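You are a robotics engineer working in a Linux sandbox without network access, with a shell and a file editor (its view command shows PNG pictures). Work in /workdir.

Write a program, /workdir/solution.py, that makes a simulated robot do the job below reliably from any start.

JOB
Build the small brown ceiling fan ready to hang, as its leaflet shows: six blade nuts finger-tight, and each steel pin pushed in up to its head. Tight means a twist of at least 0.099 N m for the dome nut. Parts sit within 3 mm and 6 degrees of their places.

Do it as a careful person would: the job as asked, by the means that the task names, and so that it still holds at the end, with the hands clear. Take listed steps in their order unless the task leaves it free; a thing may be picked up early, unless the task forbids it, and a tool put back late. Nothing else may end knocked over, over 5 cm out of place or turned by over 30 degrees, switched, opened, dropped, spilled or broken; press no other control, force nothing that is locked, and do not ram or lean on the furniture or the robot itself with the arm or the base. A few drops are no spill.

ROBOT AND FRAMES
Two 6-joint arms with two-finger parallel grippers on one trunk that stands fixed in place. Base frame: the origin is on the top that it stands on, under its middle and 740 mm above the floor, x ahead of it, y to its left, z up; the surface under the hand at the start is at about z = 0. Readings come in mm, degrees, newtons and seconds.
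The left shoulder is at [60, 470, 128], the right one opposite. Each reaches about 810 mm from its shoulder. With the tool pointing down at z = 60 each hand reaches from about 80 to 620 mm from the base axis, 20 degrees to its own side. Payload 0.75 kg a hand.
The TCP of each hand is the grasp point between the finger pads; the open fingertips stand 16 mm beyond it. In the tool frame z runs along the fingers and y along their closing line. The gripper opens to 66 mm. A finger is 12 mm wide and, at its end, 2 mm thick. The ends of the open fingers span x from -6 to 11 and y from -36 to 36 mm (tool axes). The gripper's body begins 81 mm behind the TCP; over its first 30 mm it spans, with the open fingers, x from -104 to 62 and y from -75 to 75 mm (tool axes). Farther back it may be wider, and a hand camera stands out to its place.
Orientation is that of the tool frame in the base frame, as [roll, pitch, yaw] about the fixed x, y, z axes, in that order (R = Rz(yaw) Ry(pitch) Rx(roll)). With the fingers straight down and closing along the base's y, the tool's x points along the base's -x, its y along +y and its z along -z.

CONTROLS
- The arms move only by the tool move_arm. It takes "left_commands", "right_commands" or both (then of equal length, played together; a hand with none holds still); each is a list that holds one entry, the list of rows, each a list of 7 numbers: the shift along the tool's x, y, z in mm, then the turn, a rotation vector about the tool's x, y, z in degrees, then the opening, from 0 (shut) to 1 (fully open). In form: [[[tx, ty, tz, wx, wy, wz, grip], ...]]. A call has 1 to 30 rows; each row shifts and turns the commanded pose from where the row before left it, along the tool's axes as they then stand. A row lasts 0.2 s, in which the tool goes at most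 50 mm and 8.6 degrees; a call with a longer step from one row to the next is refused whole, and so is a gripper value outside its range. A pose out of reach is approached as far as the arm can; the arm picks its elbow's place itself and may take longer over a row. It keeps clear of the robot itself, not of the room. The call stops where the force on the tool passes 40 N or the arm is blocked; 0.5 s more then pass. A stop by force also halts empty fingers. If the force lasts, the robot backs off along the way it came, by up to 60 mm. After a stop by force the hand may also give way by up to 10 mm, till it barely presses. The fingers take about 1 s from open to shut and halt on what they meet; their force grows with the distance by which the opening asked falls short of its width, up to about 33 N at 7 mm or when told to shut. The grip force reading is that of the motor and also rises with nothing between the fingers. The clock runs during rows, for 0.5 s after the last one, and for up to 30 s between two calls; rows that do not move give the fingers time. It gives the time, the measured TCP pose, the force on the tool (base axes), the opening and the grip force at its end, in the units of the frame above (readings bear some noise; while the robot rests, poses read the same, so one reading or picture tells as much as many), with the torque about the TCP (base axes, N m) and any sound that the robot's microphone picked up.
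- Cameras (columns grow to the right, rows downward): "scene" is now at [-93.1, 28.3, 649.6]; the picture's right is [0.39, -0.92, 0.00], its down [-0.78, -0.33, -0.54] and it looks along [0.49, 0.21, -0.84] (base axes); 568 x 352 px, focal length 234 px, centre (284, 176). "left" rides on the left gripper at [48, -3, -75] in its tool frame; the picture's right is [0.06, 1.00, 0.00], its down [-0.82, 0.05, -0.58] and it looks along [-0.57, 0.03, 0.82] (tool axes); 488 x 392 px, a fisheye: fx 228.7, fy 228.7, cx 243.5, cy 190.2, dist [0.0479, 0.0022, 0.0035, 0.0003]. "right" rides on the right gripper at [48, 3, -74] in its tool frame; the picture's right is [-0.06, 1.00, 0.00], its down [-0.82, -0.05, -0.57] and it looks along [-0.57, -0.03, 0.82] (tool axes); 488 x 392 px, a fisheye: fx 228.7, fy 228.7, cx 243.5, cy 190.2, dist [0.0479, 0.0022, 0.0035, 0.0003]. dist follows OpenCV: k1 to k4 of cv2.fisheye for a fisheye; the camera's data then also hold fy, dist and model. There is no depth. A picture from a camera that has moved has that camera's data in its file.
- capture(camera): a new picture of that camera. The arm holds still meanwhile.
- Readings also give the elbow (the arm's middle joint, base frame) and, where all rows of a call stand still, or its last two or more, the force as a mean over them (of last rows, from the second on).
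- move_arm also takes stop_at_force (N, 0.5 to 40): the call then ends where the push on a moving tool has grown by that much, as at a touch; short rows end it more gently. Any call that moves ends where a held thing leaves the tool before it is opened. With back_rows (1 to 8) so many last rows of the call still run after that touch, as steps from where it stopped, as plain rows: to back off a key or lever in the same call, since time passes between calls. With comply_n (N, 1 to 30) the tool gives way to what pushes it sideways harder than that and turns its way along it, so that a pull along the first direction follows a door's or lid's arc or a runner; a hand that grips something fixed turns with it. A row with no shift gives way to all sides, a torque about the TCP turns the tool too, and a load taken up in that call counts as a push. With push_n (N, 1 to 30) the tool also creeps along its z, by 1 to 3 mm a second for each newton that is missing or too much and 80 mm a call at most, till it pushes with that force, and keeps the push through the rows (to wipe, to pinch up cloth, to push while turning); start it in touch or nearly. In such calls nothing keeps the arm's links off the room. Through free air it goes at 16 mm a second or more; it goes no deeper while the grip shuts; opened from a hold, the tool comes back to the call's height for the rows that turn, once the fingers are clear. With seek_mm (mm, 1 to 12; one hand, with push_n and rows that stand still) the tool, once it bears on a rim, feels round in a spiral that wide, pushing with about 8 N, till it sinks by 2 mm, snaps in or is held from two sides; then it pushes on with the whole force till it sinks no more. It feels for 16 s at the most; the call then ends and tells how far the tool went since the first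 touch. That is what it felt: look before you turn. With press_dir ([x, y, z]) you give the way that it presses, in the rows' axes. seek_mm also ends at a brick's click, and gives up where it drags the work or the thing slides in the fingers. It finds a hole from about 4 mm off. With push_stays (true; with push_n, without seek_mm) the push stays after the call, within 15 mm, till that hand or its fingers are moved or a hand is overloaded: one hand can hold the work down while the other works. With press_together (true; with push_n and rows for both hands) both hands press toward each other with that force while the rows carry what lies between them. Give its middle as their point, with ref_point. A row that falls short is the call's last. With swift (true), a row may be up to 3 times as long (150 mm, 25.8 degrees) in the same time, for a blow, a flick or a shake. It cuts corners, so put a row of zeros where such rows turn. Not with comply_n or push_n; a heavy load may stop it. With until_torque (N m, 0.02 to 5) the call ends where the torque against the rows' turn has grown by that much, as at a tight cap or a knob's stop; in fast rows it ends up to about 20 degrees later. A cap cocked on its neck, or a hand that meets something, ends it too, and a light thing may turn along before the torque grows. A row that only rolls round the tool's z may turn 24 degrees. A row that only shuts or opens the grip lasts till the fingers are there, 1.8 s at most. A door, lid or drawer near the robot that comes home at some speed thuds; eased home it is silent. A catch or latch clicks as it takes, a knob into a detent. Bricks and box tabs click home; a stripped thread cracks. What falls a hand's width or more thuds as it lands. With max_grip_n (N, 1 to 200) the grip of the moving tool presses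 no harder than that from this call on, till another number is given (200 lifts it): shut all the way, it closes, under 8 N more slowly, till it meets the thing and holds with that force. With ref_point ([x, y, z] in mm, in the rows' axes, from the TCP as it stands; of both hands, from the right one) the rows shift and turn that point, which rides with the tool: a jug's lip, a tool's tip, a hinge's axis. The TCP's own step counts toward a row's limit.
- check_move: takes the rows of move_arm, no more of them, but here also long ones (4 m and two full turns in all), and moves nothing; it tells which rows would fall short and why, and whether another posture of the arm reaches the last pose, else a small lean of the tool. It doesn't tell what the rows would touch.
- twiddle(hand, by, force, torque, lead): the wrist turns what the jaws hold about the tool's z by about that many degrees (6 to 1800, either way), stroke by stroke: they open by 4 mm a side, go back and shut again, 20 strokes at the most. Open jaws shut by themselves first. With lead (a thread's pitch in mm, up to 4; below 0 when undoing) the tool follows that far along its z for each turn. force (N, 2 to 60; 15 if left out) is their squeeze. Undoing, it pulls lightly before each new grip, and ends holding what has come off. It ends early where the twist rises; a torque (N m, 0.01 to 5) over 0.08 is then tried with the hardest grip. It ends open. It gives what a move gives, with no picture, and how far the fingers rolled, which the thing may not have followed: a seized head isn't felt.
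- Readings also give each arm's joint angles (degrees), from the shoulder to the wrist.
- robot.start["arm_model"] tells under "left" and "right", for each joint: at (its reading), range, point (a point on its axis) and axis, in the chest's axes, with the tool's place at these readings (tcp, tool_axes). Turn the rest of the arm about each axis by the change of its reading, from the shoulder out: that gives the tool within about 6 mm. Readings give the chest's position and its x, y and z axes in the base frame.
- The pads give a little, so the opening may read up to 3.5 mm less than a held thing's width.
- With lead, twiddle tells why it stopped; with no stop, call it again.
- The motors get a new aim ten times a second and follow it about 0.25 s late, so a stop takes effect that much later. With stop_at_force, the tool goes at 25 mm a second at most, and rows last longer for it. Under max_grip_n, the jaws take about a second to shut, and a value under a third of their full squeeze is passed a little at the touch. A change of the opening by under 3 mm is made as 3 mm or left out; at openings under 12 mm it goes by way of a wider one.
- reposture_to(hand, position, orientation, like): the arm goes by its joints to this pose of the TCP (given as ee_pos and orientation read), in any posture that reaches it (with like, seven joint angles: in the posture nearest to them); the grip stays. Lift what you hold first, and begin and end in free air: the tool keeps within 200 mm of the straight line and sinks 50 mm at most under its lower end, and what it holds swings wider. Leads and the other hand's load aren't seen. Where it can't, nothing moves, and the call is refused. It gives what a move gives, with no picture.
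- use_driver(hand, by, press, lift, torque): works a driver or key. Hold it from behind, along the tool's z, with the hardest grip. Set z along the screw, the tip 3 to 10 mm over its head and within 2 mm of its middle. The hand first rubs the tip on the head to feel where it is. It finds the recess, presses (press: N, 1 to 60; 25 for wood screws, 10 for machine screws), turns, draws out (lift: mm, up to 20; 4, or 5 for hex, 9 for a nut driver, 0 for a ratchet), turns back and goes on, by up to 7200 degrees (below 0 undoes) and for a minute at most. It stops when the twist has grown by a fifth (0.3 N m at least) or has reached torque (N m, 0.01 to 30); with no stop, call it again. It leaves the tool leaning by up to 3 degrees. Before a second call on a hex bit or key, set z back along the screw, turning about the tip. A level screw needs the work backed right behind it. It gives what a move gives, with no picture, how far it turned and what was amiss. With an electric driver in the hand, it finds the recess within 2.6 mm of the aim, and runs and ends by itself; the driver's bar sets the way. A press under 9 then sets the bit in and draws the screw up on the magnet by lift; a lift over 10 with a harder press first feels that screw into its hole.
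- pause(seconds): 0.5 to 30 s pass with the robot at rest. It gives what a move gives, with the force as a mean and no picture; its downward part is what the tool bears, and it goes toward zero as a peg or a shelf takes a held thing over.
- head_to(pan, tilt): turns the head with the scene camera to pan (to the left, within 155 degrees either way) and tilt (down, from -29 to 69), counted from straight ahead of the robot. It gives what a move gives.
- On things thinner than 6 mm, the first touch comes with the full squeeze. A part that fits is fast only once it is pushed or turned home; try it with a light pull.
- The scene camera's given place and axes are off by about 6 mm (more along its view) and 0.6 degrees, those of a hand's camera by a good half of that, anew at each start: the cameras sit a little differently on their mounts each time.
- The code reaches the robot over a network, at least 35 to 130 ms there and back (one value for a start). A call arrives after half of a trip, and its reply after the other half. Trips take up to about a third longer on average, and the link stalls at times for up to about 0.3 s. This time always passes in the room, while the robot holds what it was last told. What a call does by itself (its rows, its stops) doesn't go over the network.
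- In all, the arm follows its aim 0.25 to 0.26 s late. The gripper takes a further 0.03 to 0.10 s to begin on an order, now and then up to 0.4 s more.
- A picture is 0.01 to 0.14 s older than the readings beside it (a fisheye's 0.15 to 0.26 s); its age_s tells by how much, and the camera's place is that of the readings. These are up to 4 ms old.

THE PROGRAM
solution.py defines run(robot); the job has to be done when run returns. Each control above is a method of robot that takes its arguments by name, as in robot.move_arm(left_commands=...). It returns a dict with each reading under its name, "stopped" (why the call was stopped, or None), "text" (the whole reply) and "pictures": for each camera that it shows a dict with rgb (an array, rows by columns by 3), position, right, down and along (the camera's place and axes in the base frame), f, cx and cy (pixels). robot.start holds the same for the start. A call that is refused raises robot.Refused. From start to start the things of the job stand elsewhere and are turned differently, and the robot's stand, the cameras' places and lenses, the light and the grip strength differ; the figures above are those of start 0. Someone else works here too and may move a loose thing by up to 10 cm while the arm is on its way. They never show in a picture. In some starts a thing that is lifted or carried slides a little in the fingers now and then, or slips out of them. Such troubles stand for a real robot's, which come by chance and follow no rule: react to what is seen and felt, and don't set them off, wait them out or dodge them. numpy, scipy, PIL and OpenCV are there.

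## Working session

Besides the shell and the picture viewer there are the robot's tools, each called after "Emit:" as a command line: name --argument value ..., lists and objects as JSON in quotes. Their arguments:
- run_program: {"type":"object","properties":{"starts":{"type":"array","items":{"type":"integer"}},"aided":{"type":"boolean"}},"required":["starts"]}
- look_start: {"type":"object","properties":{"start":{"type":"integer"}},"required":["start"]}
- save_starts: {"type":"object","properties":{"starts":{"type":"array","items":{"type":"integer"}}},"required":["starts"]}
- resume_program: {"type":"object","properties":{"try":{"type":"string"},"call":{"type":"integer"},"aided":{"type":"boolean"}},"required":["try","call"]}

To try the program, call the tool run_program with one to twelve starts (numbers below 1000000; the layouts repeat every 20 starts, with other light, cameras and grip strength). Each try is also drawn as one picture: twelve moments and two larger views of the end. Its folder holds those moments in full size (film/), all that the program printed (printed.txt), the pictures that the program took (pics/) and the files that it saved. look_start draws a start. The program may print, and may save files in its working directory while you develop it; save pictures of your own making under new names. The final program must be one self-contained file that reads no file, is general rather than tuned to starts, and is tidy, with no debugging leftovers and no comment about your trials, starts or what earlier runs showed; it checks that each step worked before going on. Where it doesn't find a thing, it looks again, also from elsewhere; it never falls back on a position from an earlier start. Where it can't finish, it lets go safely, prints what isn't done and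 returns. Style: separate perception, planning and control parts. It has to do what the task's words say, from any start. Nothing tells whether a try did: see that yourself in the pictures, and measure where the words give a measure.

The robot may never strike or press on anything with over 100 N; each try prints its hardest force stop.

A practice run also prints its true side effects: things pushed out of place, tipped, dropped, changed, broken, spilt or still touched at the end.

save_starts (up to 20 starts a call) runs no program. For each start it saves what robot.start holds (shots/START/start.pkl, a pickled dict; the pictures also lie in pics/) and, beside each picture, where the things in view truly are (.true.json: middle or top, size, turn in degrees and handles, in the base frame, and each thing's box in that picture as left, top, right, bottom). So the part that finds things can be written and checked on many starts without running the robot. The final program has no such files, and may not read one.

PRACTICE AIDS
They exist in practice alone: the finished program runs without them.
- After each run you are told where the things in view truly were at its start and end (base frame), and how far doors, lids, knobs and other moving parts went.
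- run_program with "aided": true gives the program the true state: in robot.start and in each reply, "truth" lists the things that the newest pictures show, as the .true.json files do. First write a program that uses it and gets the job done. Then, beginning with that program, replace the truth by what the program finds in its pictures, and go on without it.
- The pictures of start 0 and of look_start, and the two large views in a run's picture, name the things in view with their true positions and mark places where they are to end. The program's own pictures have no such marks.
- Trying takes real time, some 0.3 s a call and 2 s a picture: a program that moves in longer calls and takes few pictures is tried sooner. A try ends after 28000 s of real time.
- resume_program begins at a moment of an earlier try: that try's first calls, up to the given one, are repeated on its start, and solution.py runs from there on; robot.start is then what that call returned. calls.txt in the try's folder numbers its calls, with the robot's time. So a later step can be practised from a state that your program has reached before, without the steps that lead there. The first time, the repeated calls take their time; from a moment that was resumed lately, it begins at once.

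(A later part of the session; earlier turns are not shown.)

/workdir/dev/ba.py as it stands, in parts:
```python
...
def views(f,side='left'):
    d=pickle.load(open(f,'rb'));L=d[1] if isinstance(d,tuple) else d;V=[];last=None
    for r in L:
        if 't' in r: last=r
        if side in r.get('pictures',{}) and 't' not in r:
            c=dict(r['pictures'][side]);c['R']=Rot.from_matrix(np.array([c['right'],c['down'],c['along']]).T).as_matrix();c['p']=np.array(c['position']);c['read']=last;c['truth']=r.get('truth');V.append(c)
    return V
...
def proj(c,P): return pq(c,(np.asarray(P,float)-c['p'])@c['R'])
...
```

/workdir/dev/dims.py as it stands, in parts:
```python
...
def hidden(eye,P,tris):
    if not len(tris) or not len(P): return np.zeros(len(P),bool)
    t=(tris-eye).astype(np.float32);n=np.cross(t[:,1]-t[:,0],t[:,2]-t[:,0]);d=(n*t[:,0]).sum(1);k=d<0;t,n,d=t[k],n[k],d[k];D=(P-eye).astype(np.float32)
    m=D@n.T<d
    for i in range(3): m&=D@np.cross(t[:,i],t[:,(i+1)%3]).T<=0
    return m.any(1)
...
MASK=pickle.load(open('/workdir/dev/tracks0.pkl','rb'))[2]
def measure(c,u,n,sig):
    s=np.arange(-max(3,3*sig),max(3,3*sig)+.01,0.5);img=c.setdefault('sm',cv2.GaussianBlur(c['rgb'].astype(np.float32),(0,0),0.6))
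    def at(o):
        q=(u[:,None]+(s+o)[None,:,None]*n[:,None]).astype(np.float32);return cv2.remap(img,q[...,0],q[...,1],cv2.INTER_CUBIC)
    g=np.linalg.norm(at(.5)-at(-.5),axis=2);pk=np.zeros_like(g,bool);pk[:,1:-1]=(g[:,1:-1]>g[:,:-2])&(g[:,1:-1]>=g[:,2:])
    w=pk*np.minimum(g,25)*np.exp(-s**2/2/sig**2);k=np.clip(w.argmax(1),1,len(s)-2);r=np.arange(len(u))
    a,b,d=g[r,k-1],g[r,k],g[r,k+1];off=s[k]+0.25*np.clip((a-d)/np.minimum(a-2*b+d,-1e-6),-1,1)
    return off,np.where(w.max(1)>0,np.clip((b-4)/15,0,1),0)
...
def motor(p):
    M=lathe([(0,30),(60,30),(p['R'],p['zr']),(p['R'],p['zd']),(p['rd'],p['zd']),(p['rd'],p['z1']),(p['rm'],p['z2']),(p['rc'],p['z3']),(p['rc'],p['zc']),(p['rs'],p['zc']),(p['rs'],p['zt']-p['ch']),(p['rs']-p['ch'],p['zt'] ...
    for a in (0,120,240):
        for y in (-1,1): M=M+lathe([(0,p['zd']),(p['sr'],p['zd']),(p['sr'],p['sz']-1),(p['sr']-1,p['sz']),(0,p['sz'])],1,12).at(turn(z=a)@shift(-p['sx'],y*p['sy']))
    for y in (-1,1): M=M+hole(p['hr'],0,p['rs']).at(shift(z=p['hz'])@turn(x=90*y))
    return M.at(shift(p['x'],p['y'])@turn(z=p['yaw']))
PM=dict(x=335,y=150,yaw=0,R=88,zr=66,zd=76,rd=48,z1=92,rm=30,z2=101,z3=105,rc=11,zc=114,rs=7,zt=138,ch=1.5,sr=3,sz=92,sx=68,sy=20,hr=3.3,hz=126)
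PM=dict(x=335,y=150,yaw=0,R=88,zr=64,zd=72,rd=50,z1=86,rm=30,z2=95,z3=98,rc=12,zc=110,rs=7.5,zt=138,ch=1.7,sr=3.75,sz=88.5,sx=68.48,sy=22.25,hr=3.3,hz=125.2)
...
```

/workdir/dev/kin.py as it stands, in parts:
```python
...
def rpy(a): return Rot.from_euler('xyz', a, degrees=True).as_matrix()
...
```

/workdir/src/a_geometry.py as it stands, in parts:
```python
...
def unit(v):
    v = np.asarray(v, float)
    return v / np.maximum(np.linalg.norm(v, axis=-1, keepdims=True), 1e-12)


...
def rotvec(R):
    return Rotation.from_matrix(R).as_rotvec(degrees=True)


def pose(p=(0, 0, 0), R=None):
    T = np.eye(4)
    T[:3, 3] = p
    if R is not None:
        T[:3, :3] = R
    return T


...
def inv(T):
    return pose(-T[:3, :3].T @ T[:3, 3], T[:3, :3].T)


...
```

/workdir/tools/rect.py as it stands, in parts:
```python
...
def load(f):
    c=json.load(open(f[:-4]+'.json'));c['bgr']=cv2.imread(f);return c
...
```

View /workdir/view/a.png

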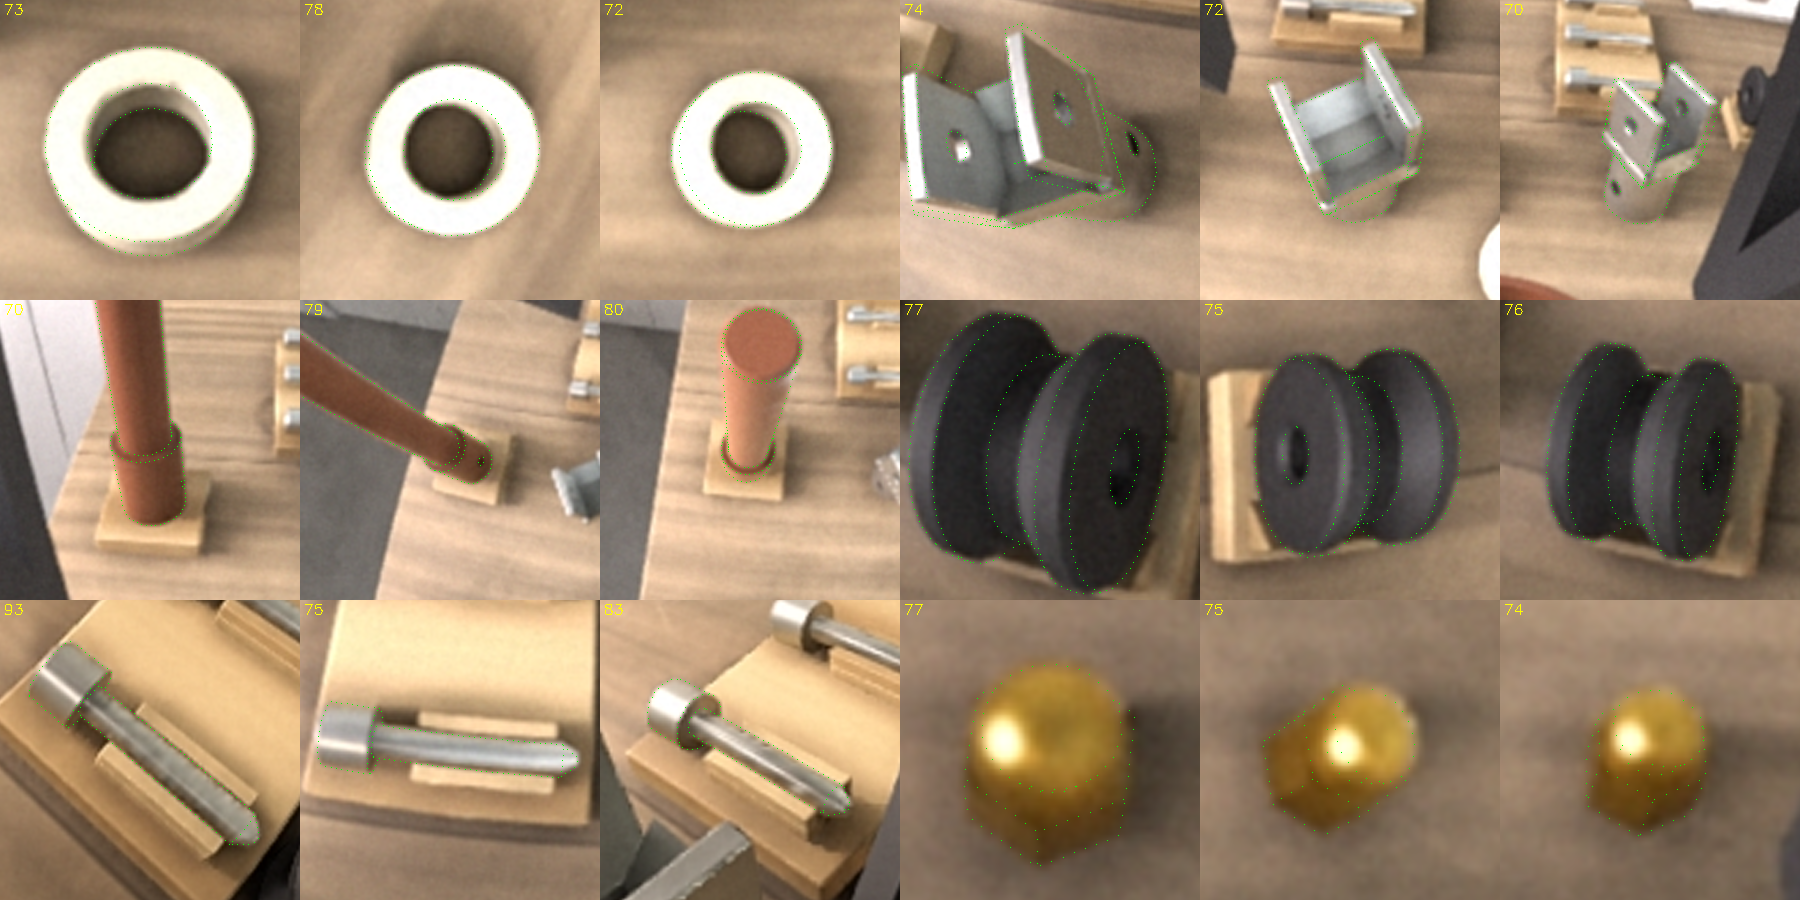

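```bash
cd /workdir/dev
python3 - <<'E'
from dims import *
# colour statistics
for name in ('W0','W8','W3'):
    V=pickle.load(open(name+'.pkl','rb'));S={}
    for v in V:
        im=cv2.GaussianBlur(v['rgb'].astype(np.float32),(0,0),.8)+4;F=np.dstack([np.log(im[...,0]/im[...,1]),np.log(im[...,1]/im[...,2]),np.log(im[...,1])])
        def get(P):
            u=proj(v,np.array(P,float)).round().astype(int);k=(u[:,0]>5)&(u[:,0]<482)&(u[:,1]>5)&(u[:,1]<386);P=np.array(P,float)[k];u=u[k]
            k=(MASK[u[:,1],u[:,0]]>0)&~hidden(v['p'],P+(v['p']-P)*.1,motor(PM).triangles[:1000]);return F[u[k,1],u[k,0]]
        g=np.mgrid[150:540:15,-100:480:15].reshape(2,-1).T;t=get(np.c_[g,0*g[:,0]])
        if len(t)<30: continue
        t0=np.median(t,0);S.setdefault('tablemed',[]).append([t0]);S.setdefault('table',[]).append(t-t0)
        a=np.arange(20)*.31;S.setdefault('deck',[]).append(get(np.c_[335+82*np.cos(a),150+82*np.sin(a),72+0*a])-t0)
        S.setdefault('dome',[]).append(get(np.c_[335+35*np.cos(a),150+35*np.sin(a),93+0*a])-t0)
        S.setdefault('stud',[]).append(get([(335+72*np.cos(b),150+72*np.sin(b),z) for b in np.radians([162,198,42,78,-42,-78]) for z in(78,84)])-t0)
        S.setdefault('spindle',[]).append(get([(335,150,z) for z in(115,120,130,135)])-t0)
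        S.setdefault('finger',[]).append(F[330:360:5,80:110:5].reshape(-1,3)-t0)
        for t in v['truth']:
            c=np.array(t['centre']);o={'dome nut':np.mgrid[-2:3:2,-2:3:2,-2:3:2].reshape(3,-1).T,'rubber reel':np.mgrid[-4:5:4,-4:5:4,-4:5:4].reshape(3,-1).T,'shackle':np.mgrid[-4:5:4,-4:5:4,-20:21:10].reshape(3,-1).T,'trim ring':np.c_[14.5*np.cos(a),14.5*np.sin(a),6+0*a],'steel pin':np.c_[0*a,a*5-15,0*a],'short fan blade':np.c_[a*10+20,22+0*a,-5+0*a]}.get(t['name'])
            if o is not None and np.linalg.norm(c-v['p'])<330: S.setdefault(t['name'],[]).append(get(c+o)-t0)
    print(name)
    for k,x in S.items():
        x=np.vstack(x)
        if len(x): print('  ',k.ljust(16),*[np.percentile(x[:,i],[10,50,90]) for i in range(3)])
E
cat > fing.py <<'E'
from dims import *
from ba import views,rpy
import glob
VS=[]
def cv(c,r,side,g):
    T=inv(pose(r[side+'_ee_pos'],rpy(r[side+'_orientation'])))@pose(c['position'],np.array([c['right'],c['down'],c['along']]).T)
    return {**c,'p':T[:3,3],'R':T[:3,:3],'w':r[side+'_gripper_width'],'g':g,'sm':cv2.GaussianBlur(c['rgb'].astype(np.float32),(0,0),0.7)}
for s in range(20):
    st=pickle.load(open(f'/workdir/shots/{s}/start.pkl','rb'))
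    for k,side in enumerate(('left','right')): VS.append(cv(st['pictures'][side],st,side,2*s+k))
for s,f,n in[(0,'007_start0',5),(2,'007_start2',5),(3,'007_start3',5),(2,'008_start2',6)]:
    for v in views(f'/workdir/runs/{f}/log.pkl')[-n:]: VS.append(cv(v,v['read'],'left',2*s))
print([(np.mean([v['p'] for v in VS[k:40:2]],0),rotvec(Rotation.from_matrix([v['R'] for v in VS[k:40:2]]).mean().as_matrix())) for k in(0,1)], np.std([v['p'] for v in VS[0:40:2]],0),np.std([[v['f'],v['cx'],v['cy']] for v in VS[0:40:2]],0))
X=np.array([[7.8,.4,16.5],[-1,.4,14],[-25.6,7.2,-55],[17,9,-38],[26,16,-48.]]);segs=[(0,1,0.15,.85),(1,2,0.03,.85),(0,4,0.03,.6),(0,3,0.05,.7)];O=np.zeros((40,3))
def pts(X,v,o):
    P=[];Q=[]
    for a,b,t0,t1 in segs[:3 if v['w']>25 else 4]:
        for t in np.linspace(t0,t1,6 if b==1 else 16):
            for s in(-1,1): P.append((X[a]+t*(X[b]-X[a])+[0,v['w']/2,0])*[1,s,1]);Q.append((X[b]-X[a])*[1,s,1])
    return np.array(P)-o,np.array(Q)
for sig in(10,8,6,4,3,2,1.5,1,1):
    J=[];r=[];W=[]
    for v in VS:
        o=O[v['g']];P,Q=pts(X,v,o);u=proj(v,P);tg=unit(proj(v,P+1e-3*Q)-u);n=np.c_[-tg[:,1],tg[:,0]];off,w=measure(v,u,n,sig);j=np.zeros((len(u),15+120))
        for k in range(15): Y=X.copy();Y.flat[k]+=.01;j[:,k]=((proj(v,pts(Y,v,o)[0])-u)*n).sum(1)/.01
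        for k in range(3): j[:,15+3*v['g']+k]=((proj(v,P-np.eye(3)[k]*.01)-u)*n).sum(1)/.01
        J.append(j);r.append(off);W.append(w*(v['w']>3))
    J=np.vstack(J);r=np.concatenate(r);W=np.concatenate(W);d=np.zeros(135);pr=np.r_[[.3 if sig<5 else 1e3]*15,[.02]*120]
    for _ in range(6):
        w=W/(1+((r-J@d)/(0.6*sig))**2)**2;d=np.linalg.solve(J.T@(w[:,None]*J)+np.diag(pr),J.T@(w*r)-pr*np.r_[np.zeros(15),O.ravel()])
    X+=d[:15].reshape(5,3);O+=d[15:].reshape(40,3)
print(X,np.median(abs(r)),O.mean(0),O.std(0),O[[0,4,6]],sep='\n')
ims=[]
for v in [VS[0],VS[7],VS[18],VS[-3]]:
    im=cv2.resize(v['rgb'][...,::-1],None,fx=2,fy=2)
    for p in proj(v,pts(X,v,O[v['g']])[0])*2+.5: cv2.circle(im,tuple(p.round().astype(int)),1,(0,255,0),-1)
    ims.append(im[250:,:][::-1,::-1][:,100:880])
cv2.imwrite('/workdir/view/a.png',np.vstack([np.hstack(ims[:2]),np.hstack(ims[2:])]))
E
python3 fing.py
```

```text
W0
   tablemed         [0.17 0.17 0.18] [0.19 0.2  0.2 ] [4.74 4.88 5.01]
   table            [-0.02  0.    0.15] [-0.05  0.    0.04] [-0.4   0.    0.22]
   deck             [0.   0.2  0.26] [-0.12 -0.01  0.04] [-0.4  -0.27 -0.04]
   dome             [0.03 0.19 0.27] [-0.11 -0.02  0.04] [-0.34 -0.18  0.05]
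   stud             [-0.17 -0.16 -0.14] [-0.19 -0.18 -0.17] [0.16 0.36 0.57]
   spindle          [-0.19 -0.14  0.03] [-0.19 -0.17 -0.08] [-0.25  0.11  0.5 ]
   finger           [-0.2  -0.17 -0.1 ] [-0.23 -0.2  -0.15] [-0.8   0.39  0.74]
   trim ring        [-0.17 -0.17 -0.16] [-0.19 -0.16 -0.09] [0.52 0.59 0.68]
   steel pin        [-0.17 -0.13 -0.1 ] [-0.19 -0.15 -0.11] [0.06 0.26 0.6 ]
   shackle          [-0.19 -0.15 -0.02] [-0.19 -0.16  0.  ] [-0.36 -0.05  0.17]
   rubber reel      [-0.15 -0.12 -0.1 ] [-0.23 -0.22 -0.17] [-1.27 -0.85 -0.42]
   dome nut         [-0.05  0.07  0.16] [0.24 0.62 0.85] [-0.33  0.09  0.49]
   short fan blade  [0.1  0.15 0.2 ] [-0.06 -0.03  0.02] [-0.61 -0.46 -0.25]
W8
   tablemed         [0.2  0.2  0.21] [0.25 0.28 0.28] [4.74 4.86 5.05]
   table            [-0.02  0.    0.21] [-0.04  0.    0.06] [-0.46  0.    0.25]
   deck             [0.04 0.24 0.28] [-0.09  0.02  0.05] [-0.45 -0.29 -0.05]
   dome             [0.01 0.22 0.27] [-0.12  0.01  0.05] [-0.45 -0.19  0.06]
   stud             [-0.18 -0.16 -0.13] [-0.23 -0.19 -0.16] [0.03 0.28 0.56]
   spindle          [-0.19 -0.16 -0.01] [-0.23 -0.18 -0.11] [-0.24  0.15  0.48]
   finger           [-0.19 -0.14 -0.09] [-0.24 -0.19 -0.1 ] [-1.02 -0.58  0.57]
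   trim ring        [-0.2  -0.18 -0.15] [-0.23 -0.18 -0.13] [0.51 0.65 0.7 ]
   shackle          [-0.17 -0.07 -0.  ] [-0.17 -0.09  0.03] [-0.55 -0.16  0.06]
   dome nut         [-0.03  0.09  0.18] [0.26 0.71 0.93] [-0.27  0.01  0.41]
   steel pin        [-0.16 -0.13 -0.1 ] [-0.17 -0.15 -0.1 ] [-0.22 -0.01  0.13]
   rubber reel      [-0.13 -0.1  -0.06] [-0.23 -0.18 -0.12] [-1.87 -1.07 -0.69]
   short fan blade  [0.14 0.21 0.25] [-0.04  0.01  0.03] [-0.67 -0.5  -0.28]
W3
   tablemed         [0.17 0.18 0.19] [0.2  0.22 0.23] [4.55 4.64 4.73]
   table            [-0.04  0.    0.19] [-0.05  0.    0.07] [-0.36  0.    0.28]
   deck             [-0.03  0.2   0.26] [-0.17 -0.01  0.06] [-0.42 -0.27  0.15]
   dome             [0.02 0.19 0.26] [-0.13 -0.01  0.05] [-0.37 -0.22  0.13]
   stud             [-0.18 -0.16 -0.13] [-0.21 -0.18 -0.15] [0.19 0.43 0.71]
   spindle          [-0.19 -0.14  0.11] [-0.2  -0.15 -0.03] [-0.48  0.09  0.63]
   finger           [-0.2  -0.15 -0.11] [-0.21 -0.17 -0.14] [-1.01 -0.86  0.48]
   trim ring        [-0.1  -0.09 -0.07] [-0.07 -0.05 -0.03] [0.41 0.52 0.59]
   shackle          [-0.14 -0.06  0.2 ] [-0.15 -0.07  0.01] [-0.59 -0.29  0.23]
   rubber reel      [-0.14 -0.12 -0.1 ] [-0.21 -0.19 -0.17] [-1.11 -0.87 -0.69]
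   dome nut         [0.03 0.08 0.17] [0.52 0.65 0.98] [-0.38  0.1   0.35]
   short fan blade  [0.14 0.22 0.24] [-0.03  0.02  0.05] [-0.43 -0.34 -0.26]
[(array([ 47.91,  -2.87, -73.69]), array([-28.07, -26.41,  83.64])), (array([ 47.78,   2.94, -74.58]), array([-26.85, -28.52,  90.21]))] [0.42 0.39 0.21] [0. 0. 0.]
[[  9.58  -0.17  15.74]
 [ -0.82  -0.12  15.99]
 [-26.     6.72 -54.87]
 [ 18.25   6.13 -38.24]
 [ 20.97  28.94 -45.16]]
0.3122855871915817
[ 0.06  0.58 -0.07]
[2.6  2.08 3.58]
[[-1.61  5.25  1.98]
 [-3.68  3.62  5.16]
 [ 2.83  0.46 -2.65]]
```

View /workdir/view/a.png

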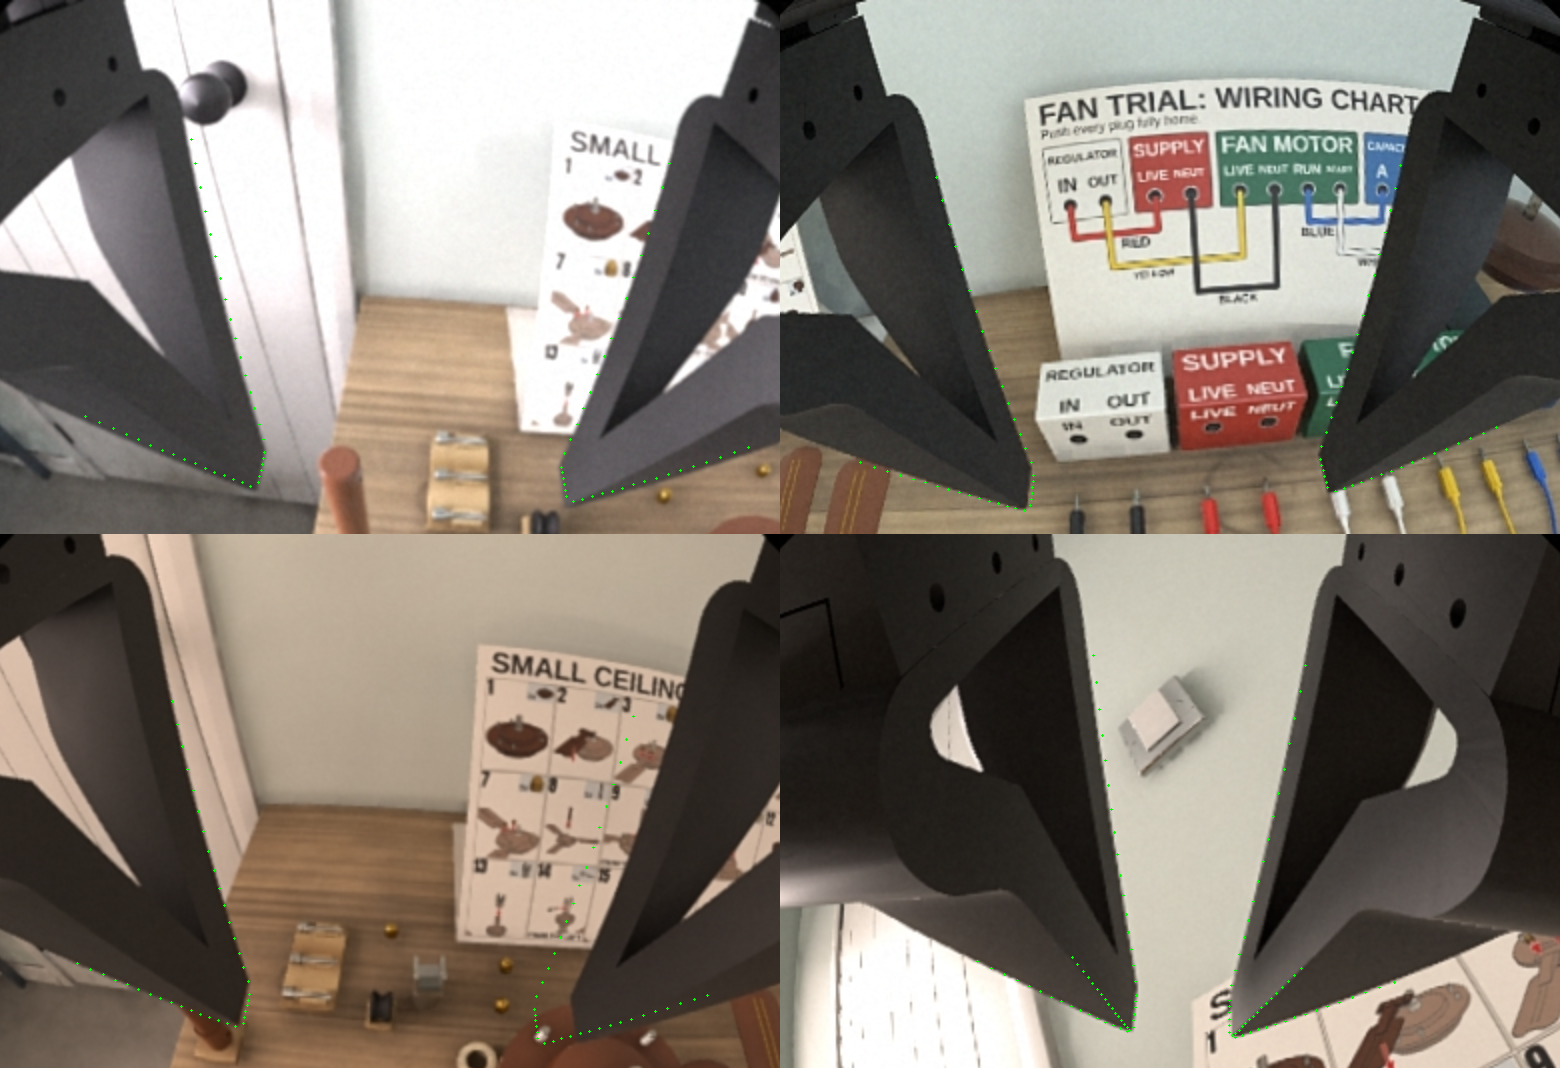

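```bash
cd /workdir; ls; ls src dev tools runs; wc -l src/*.py dev/*.py
```

```text
dev
pics
runs
shots
solution.py
src
start0
tools
view
dev:
V0.pkl
V2.pkl
V3.pkl
V8.pkl
W0.pkl
W3.pkl
W8.pkl
ba.py
ba1.py
ba1b.py
ba2.py
colors.py
d2.py
dims.py
fing.py
kfit.py
kin.py
lib0.py
tracks0.pkl
tracks2.pkl
tracks3.pkl
tracks8.pkl

runs:
002_start1
003_start0
004_start0
005_start0
006_start0
006_start1
007_start0
007_start2
007_start3
008_start2
009_start2

src:
a_geometry.py

tools:
crop.py
mont.py
rect.py
zoom.py
  187 src/a_geometry.py
   26 dev/ba.py
   41 dev/ba1.py
   41 dev/ba1b.py
   45 dev/ba2.py
    6 dev/colors.py
   10 dev/d2.py
  104 dev/dims.py
   38 dev/fing.py
   33 dev/kfit.py
   26 dev/kin.py
   41 dev/lib0.py
  598 total
```

```bash
cd /workdir; cat src/a_geometry.py; cat dev/kin.py; cat dev/lib0.py
```

```text
import cv2
import numpy as np
from scipy.optimize import least_squares
from scipy.spatial import ConvexHull
from scipy.spatial.transform import Rotation

# ======================================================================================
# Geometry: poses are 4 x 4 matrices, lengths are in mm and angles in degrees
# ======================================================================================

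EX, EY, EZ = np.eye(3)


def unit(v):
    v = np.asarray(v, float)
    return v / np.maximum(np.linalg.norm(v, axis=-1, keepdims=True), 1e-12)


def rot(vector):
    return Rotation.from_rotvec(np.array(vector, float), degrees=True).as_matrix()


def rotvec(R):
    return Rotation.from_matrix(R).as_rotvec(degrees=True)


def pose(p=(0, 0, 0), R=None):
    T = np.eye(4)
    T[:3, 3] = p
    if R is not None:
        T[:3, :3] = R
    return T


def shift(x=0.0, y=0.0, z=0.0):
    return pose((x, y, z))


def turn(x=0.0, y=0.0, z=0.0):
    return pose(R=rot((x, y, z)))


def inv(T):
    return pose(-T[:3, :3].T @ T[:3, 3], T[:3, :3].T)


def apply(T, points):
    return np.asarray(points, float) @ T[:3, :3].T + T[:3, 3]


def moved(T, vector):
    """T shifted along the outer frame's axes."""
    return pose(vector) @ T


def nudged(T, step):
    """T shifted and turned along its own axes by a six-vector."""
    return T @ pose(step[:3], rot(step[3:]))


def difference(A, B):
    """The six-vector that nudges A to B."""
    D = inv(A) @ B
    return np.r_[D[:3, 3], rotvec(D[:3, :3])]


def distance(A, B):
    return float(np.linalg.norm(A[:3, 3] - B[:3, 3]))


def angle_between(a, b):
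    return float(np.degrees(np.arccos(np.clip(unit(a) @ unit(b), -1, 1))))


def heading(v):
    return float(np.degrees(np.arctan2(v[1], v[0])))


def wrap(angle, period=360.0):
    return (angle + period / 2) % period - period / 2


def swing(a, b):
    """The smallest rotation that takes direction a to direction b."""
    return rot(unit(np.cross(a, b)) * angle_between(a, b))


def blend(A, B, s):
    R = A[:3, :3] @ rot(s * rotvec(A[:3, :3].T @ B[:3, :3]))
    return pose((1 - s) * A[:3, 3] + s * B[:3, 3], R)


def pointing(yaw=0.0, lean=0.0):
    """Tool attitude: fingers down, then leaning forward along the heading yaw."""
    return rot(yaw * EZ) @ rot(-lean * EY) @ np.diag([-1.0, 1.0, -1.0])


class Mesh:
    """A shape as triangles (to hide things) and edges (to be sought in pictures).

    An edge is a row of: two ends, the normals of its two faces, its kind and its paint.
    """

    SMOOTH, CREASE, MARK = 0, 1, 2

    def __init__(self, triangles=None, edges=None):
        self.triangles = np.zeros((0, 3, 3)) if triangles is None else triangles
        self.edges = np.zeros((0, 14)) if edges is None else edges

    def __add__(self, other):
        return Mesh(np.vstack([self.triangles, other.triangles]), np.vstack([self.edges, other.edges]))

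    def at(self, T):
        e = self.edges
        R = T[:3, :3]
        edges = np.c_[apply(T, e[:, :3]), apply(T, e[:, 3:6]), e[:, 6:9] @ R.T, e[:, 9:12] @ R.T, e[:, 12:]]
        return Mesh(apply(T, self.triangles), edges)

    def plain(self):
        """The same shape, only hiding things."""
        return Mesh(self.triangles)

    def keep(self, test):
        """The same shape with only those edges whose middles pass the test."""
        return Mesh(self.triangles, self.edges[test((self.edges[:, :3] + self.edges[:, 3:6]) / 2)])

    @staticmethod
    def solid(points, faces, paint):
        triangles = points[faces]
        normals = unit(np.cross(triangles[:, 1] - triangles[:, 0], triangles[:, 2] - triangles[:, 0]))
        sides = {}
        for k, face in enumerate(faces):
            for i in range(3):
                sides.setdefault(tuple(sorted((face[i], face[i - 1]))), []).append(k)
        index = np.array([[*ends, *pair] for ends, pair in sides.items() if len(pair) == 2])
        a, b, m, n = points[index[:, 0]], points[index[:, 1]], normals[index[:, 2]], normals[index[:, 3]]
        bend = (m * n).sum(1)
        edges = np.c_[a, b, m, n, bend < 0.8, np.full(len(a), paint)]
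        return Mesh(triangles, edges[(bend < 0.9999) & (np.linalg.norm(a - b, axis=1) > 0.05)])


def lathe(profile, paint, sides=32):
    """A turned shape; its (radius, height) profile runs outward, up and inward again."""
    r, z = np.array(profile, float).T
    a = np.arange(sides) * 2 * np.pi / sides
    r = np.maximum(r, 0.01)[:, None] * (1 + (np.pi / sides) ** 2 / 3 * (sides > 8))
    points = np.stack([r * np.cos(a), r * np.sin(a), z[:, None] + 0 * a], -1).reshape(-1, 3)
    faces = []
    for i in range(len(z) - 1):
        upper = 0 if i == len(z) - 2 and tuple(profile[0]) == tuple(profile[-1]) else i + 1
        for j in range(sides):
            k = (j + 1) % sides
            faces += [(i * sides + j, i * sides + k, upper * sides + k),
                      (i * sides + j, upper * sides + k, upper * sides + j)]
    return Mesh.solid(points, np.array(faces), paint)


def hull(points, paint):
    points = np.array(points, float)
    found = ConvexHull(points)
    faces = found.simplices.copy()
    t = points[faces]
    inward = (np.cross(t[:, 1] - t[:, 0], t[:, 2] - t[:, 0]) * found.equations[:, :3]).sum(1) < 0
    faces[inward] = faces[inward, ::-1]
    return Mesh.solid(points, faces, paint)


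def box(xs, ys, zs, paint):
    return hull([(x, y, z) for x in xs for y in ys for z in zs], paint)


def mark(points, normals, paint):
    """The border of a hole or a stripe on a surface; it runs anticlockwise round its paint."""
    a = np.array(points, float)
    n = np.broadcast_to(np.array(normals, float), a.shape)
    b = np.roll(a, -1, 0)
    return Mesh(edges=np.c_[a, b, n, unit(np.cross(b - a, n)), np.tile([Mesh.MARK, paint], (len(a), 1))])


def hole(radius, paint, barrel=None):
    """A round hole facing +z: in a plane, or across a barrel of that radius whose axis is y."""
    a = np.arange(20) * np.pi / 10
    x, y = radius * np.cos(a), radius * np.sin(a)
    if barrel is None:
        return mark(np.c_[x, y, 0 * a], EZ, paint)
    z = np.sqrt(barrel ** 2 - x ** 2)
    return mark(np.c_[x, y, z], np.c_[x, 0 * a, z] / barrel, paint)
import numpy as np
from scipy.spatial.transform import Rotation as Rot
def rv(v): return Rot.from_rotvec(np.asarray(v,float), degrees=True).as_matrix()
def rpy(a): return Rot.from_euler('xyz', a, degrees=True).as_matrix()
def logR(R): return Rot.from_matrix(R).as_rotvec(degrees=True)
class Kin:
    def __init__(s,start,side):
        m=start['arm_model'][side];k=[0,1,3,4,5,6]
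        s.at=np.array(m['at'])[k];s.pt=np.array(m['point'])[k]+start['chest position'];a=np.array(m['axis'])[k]
        s.ax=a/np.linalg.norm(a,axis=1)[:,None];s.tcp=np.array(m['tcp'])+start['chest position']
        s.R=Rot.from_matrix(np.array(m['tool_axes']).T).as_matrix()
    def fk(s,q,jac=False):
        R=np.eye(3);t=np.zeros(3);A=[];P=[]
        for i in range(6):
            A.append(R@s.ax[i]);P.append(R@s.pt[i]+t)
            Ri=rv(s.ax[i]*(q[i]-s.at[i]));t=t+R@(s.pt[i]-Ri@s.pt[i]);R=R@Ri
        p=R@s.tcp+t
        if jac:
            A=np.array(A);return p,R@s.R,np.vstack([np.cross(A,p-np.array(P)).T*np.pi/180,A.T])
        return p,R@s.R
    def ik(s,p,R,q):
        q=np.array(q,float)
        for _ in range(30):
            p0,R0,J=s.fk(q,True);e=np.r_[p-p0,logR(R@R0.T)];d=np.linalg.solve(J,e);q+=d/max(1,abs(d).max()/20)
            if abs(d).max()<1e-4:break
        return q
import numpy as np, cv2, pickle, time
from scipy.spatial.transform import Rotation as Rot

def rpy(a): return Rot.from_euler('xyz', a, degrees=True).as_matrix()
def rv(v): return Rot.from_rotvec(np.asarray(v,float), degrees=True).as_matrix()
DOWN = np.diag([-1.,1,-1])
def tool(yaw=0,pitch=0,roll=0):
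    # pitch>0: fingers lean forward (along yaw direction)
    return rv([0,0,yaw])@rv([0,-pitch,0])@DOWN@rv([0,0,roll])
LOG=[]
class Arm:
    def __init__(s,robot,side):
        s.r=robot;s.side=side;s.last=robot.start;s.grip=1.0
    @property
    def p(s): return np.array(s.last[s.side+'_ee_pos'])
    @property
    def R(s): return rpy(s.last[s.side+'_orientation'])
    def rows(s,rows,**k):
        s.last=s.r.move_arm(**{s.side+'_commands':[[[float(x) for x in r] for r in rows]]},**k)
        LOG.append({a:b for a,b in s.last.items() if a!='pictures'})
        return s.last
    def plan(s,p0,R0,p,R,step=30,ang=7):
        w=Rot.from_matrix(R0.T@R).as_rotvec(degrees=True)
        n=int(max(1,np.ceil(np.linalg.norm(p-p0)/step),np.ceil(np.linalg.norm(w)/ang)))
        rows=[]
        for i in range(n):
            Ri=R0@rv(w*i/n)
            rows.append([*(Ri.T@(p-p0)/n),*(w/n),s.grip])
        return rows
    def go(s,p,R=None,**k):
        p=np.array(p,float);R=s.R if R is None else R
        rows=s.plan(s.p,s.R,p,R)
        while rows:
            r=s.rows(rows[:30],**k);rows=rows[30:]
        e=Rot.from_matrix(s.R@R.T).as_rotvec(degrees=True)
        print(s.side,'go',p.round(1),'err',(s.p-p).round(1),e.round(1),'F',r[s.side+'_wrist_force'],r['stopped'],'J',r[s.side+'_joint angles'],list(r.get('pictures',{})))
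        return r
    def snap(s,cam=None):
        r=s.r.capture(camera=cam or s.side)
        LOG.append(r)
        return r
```

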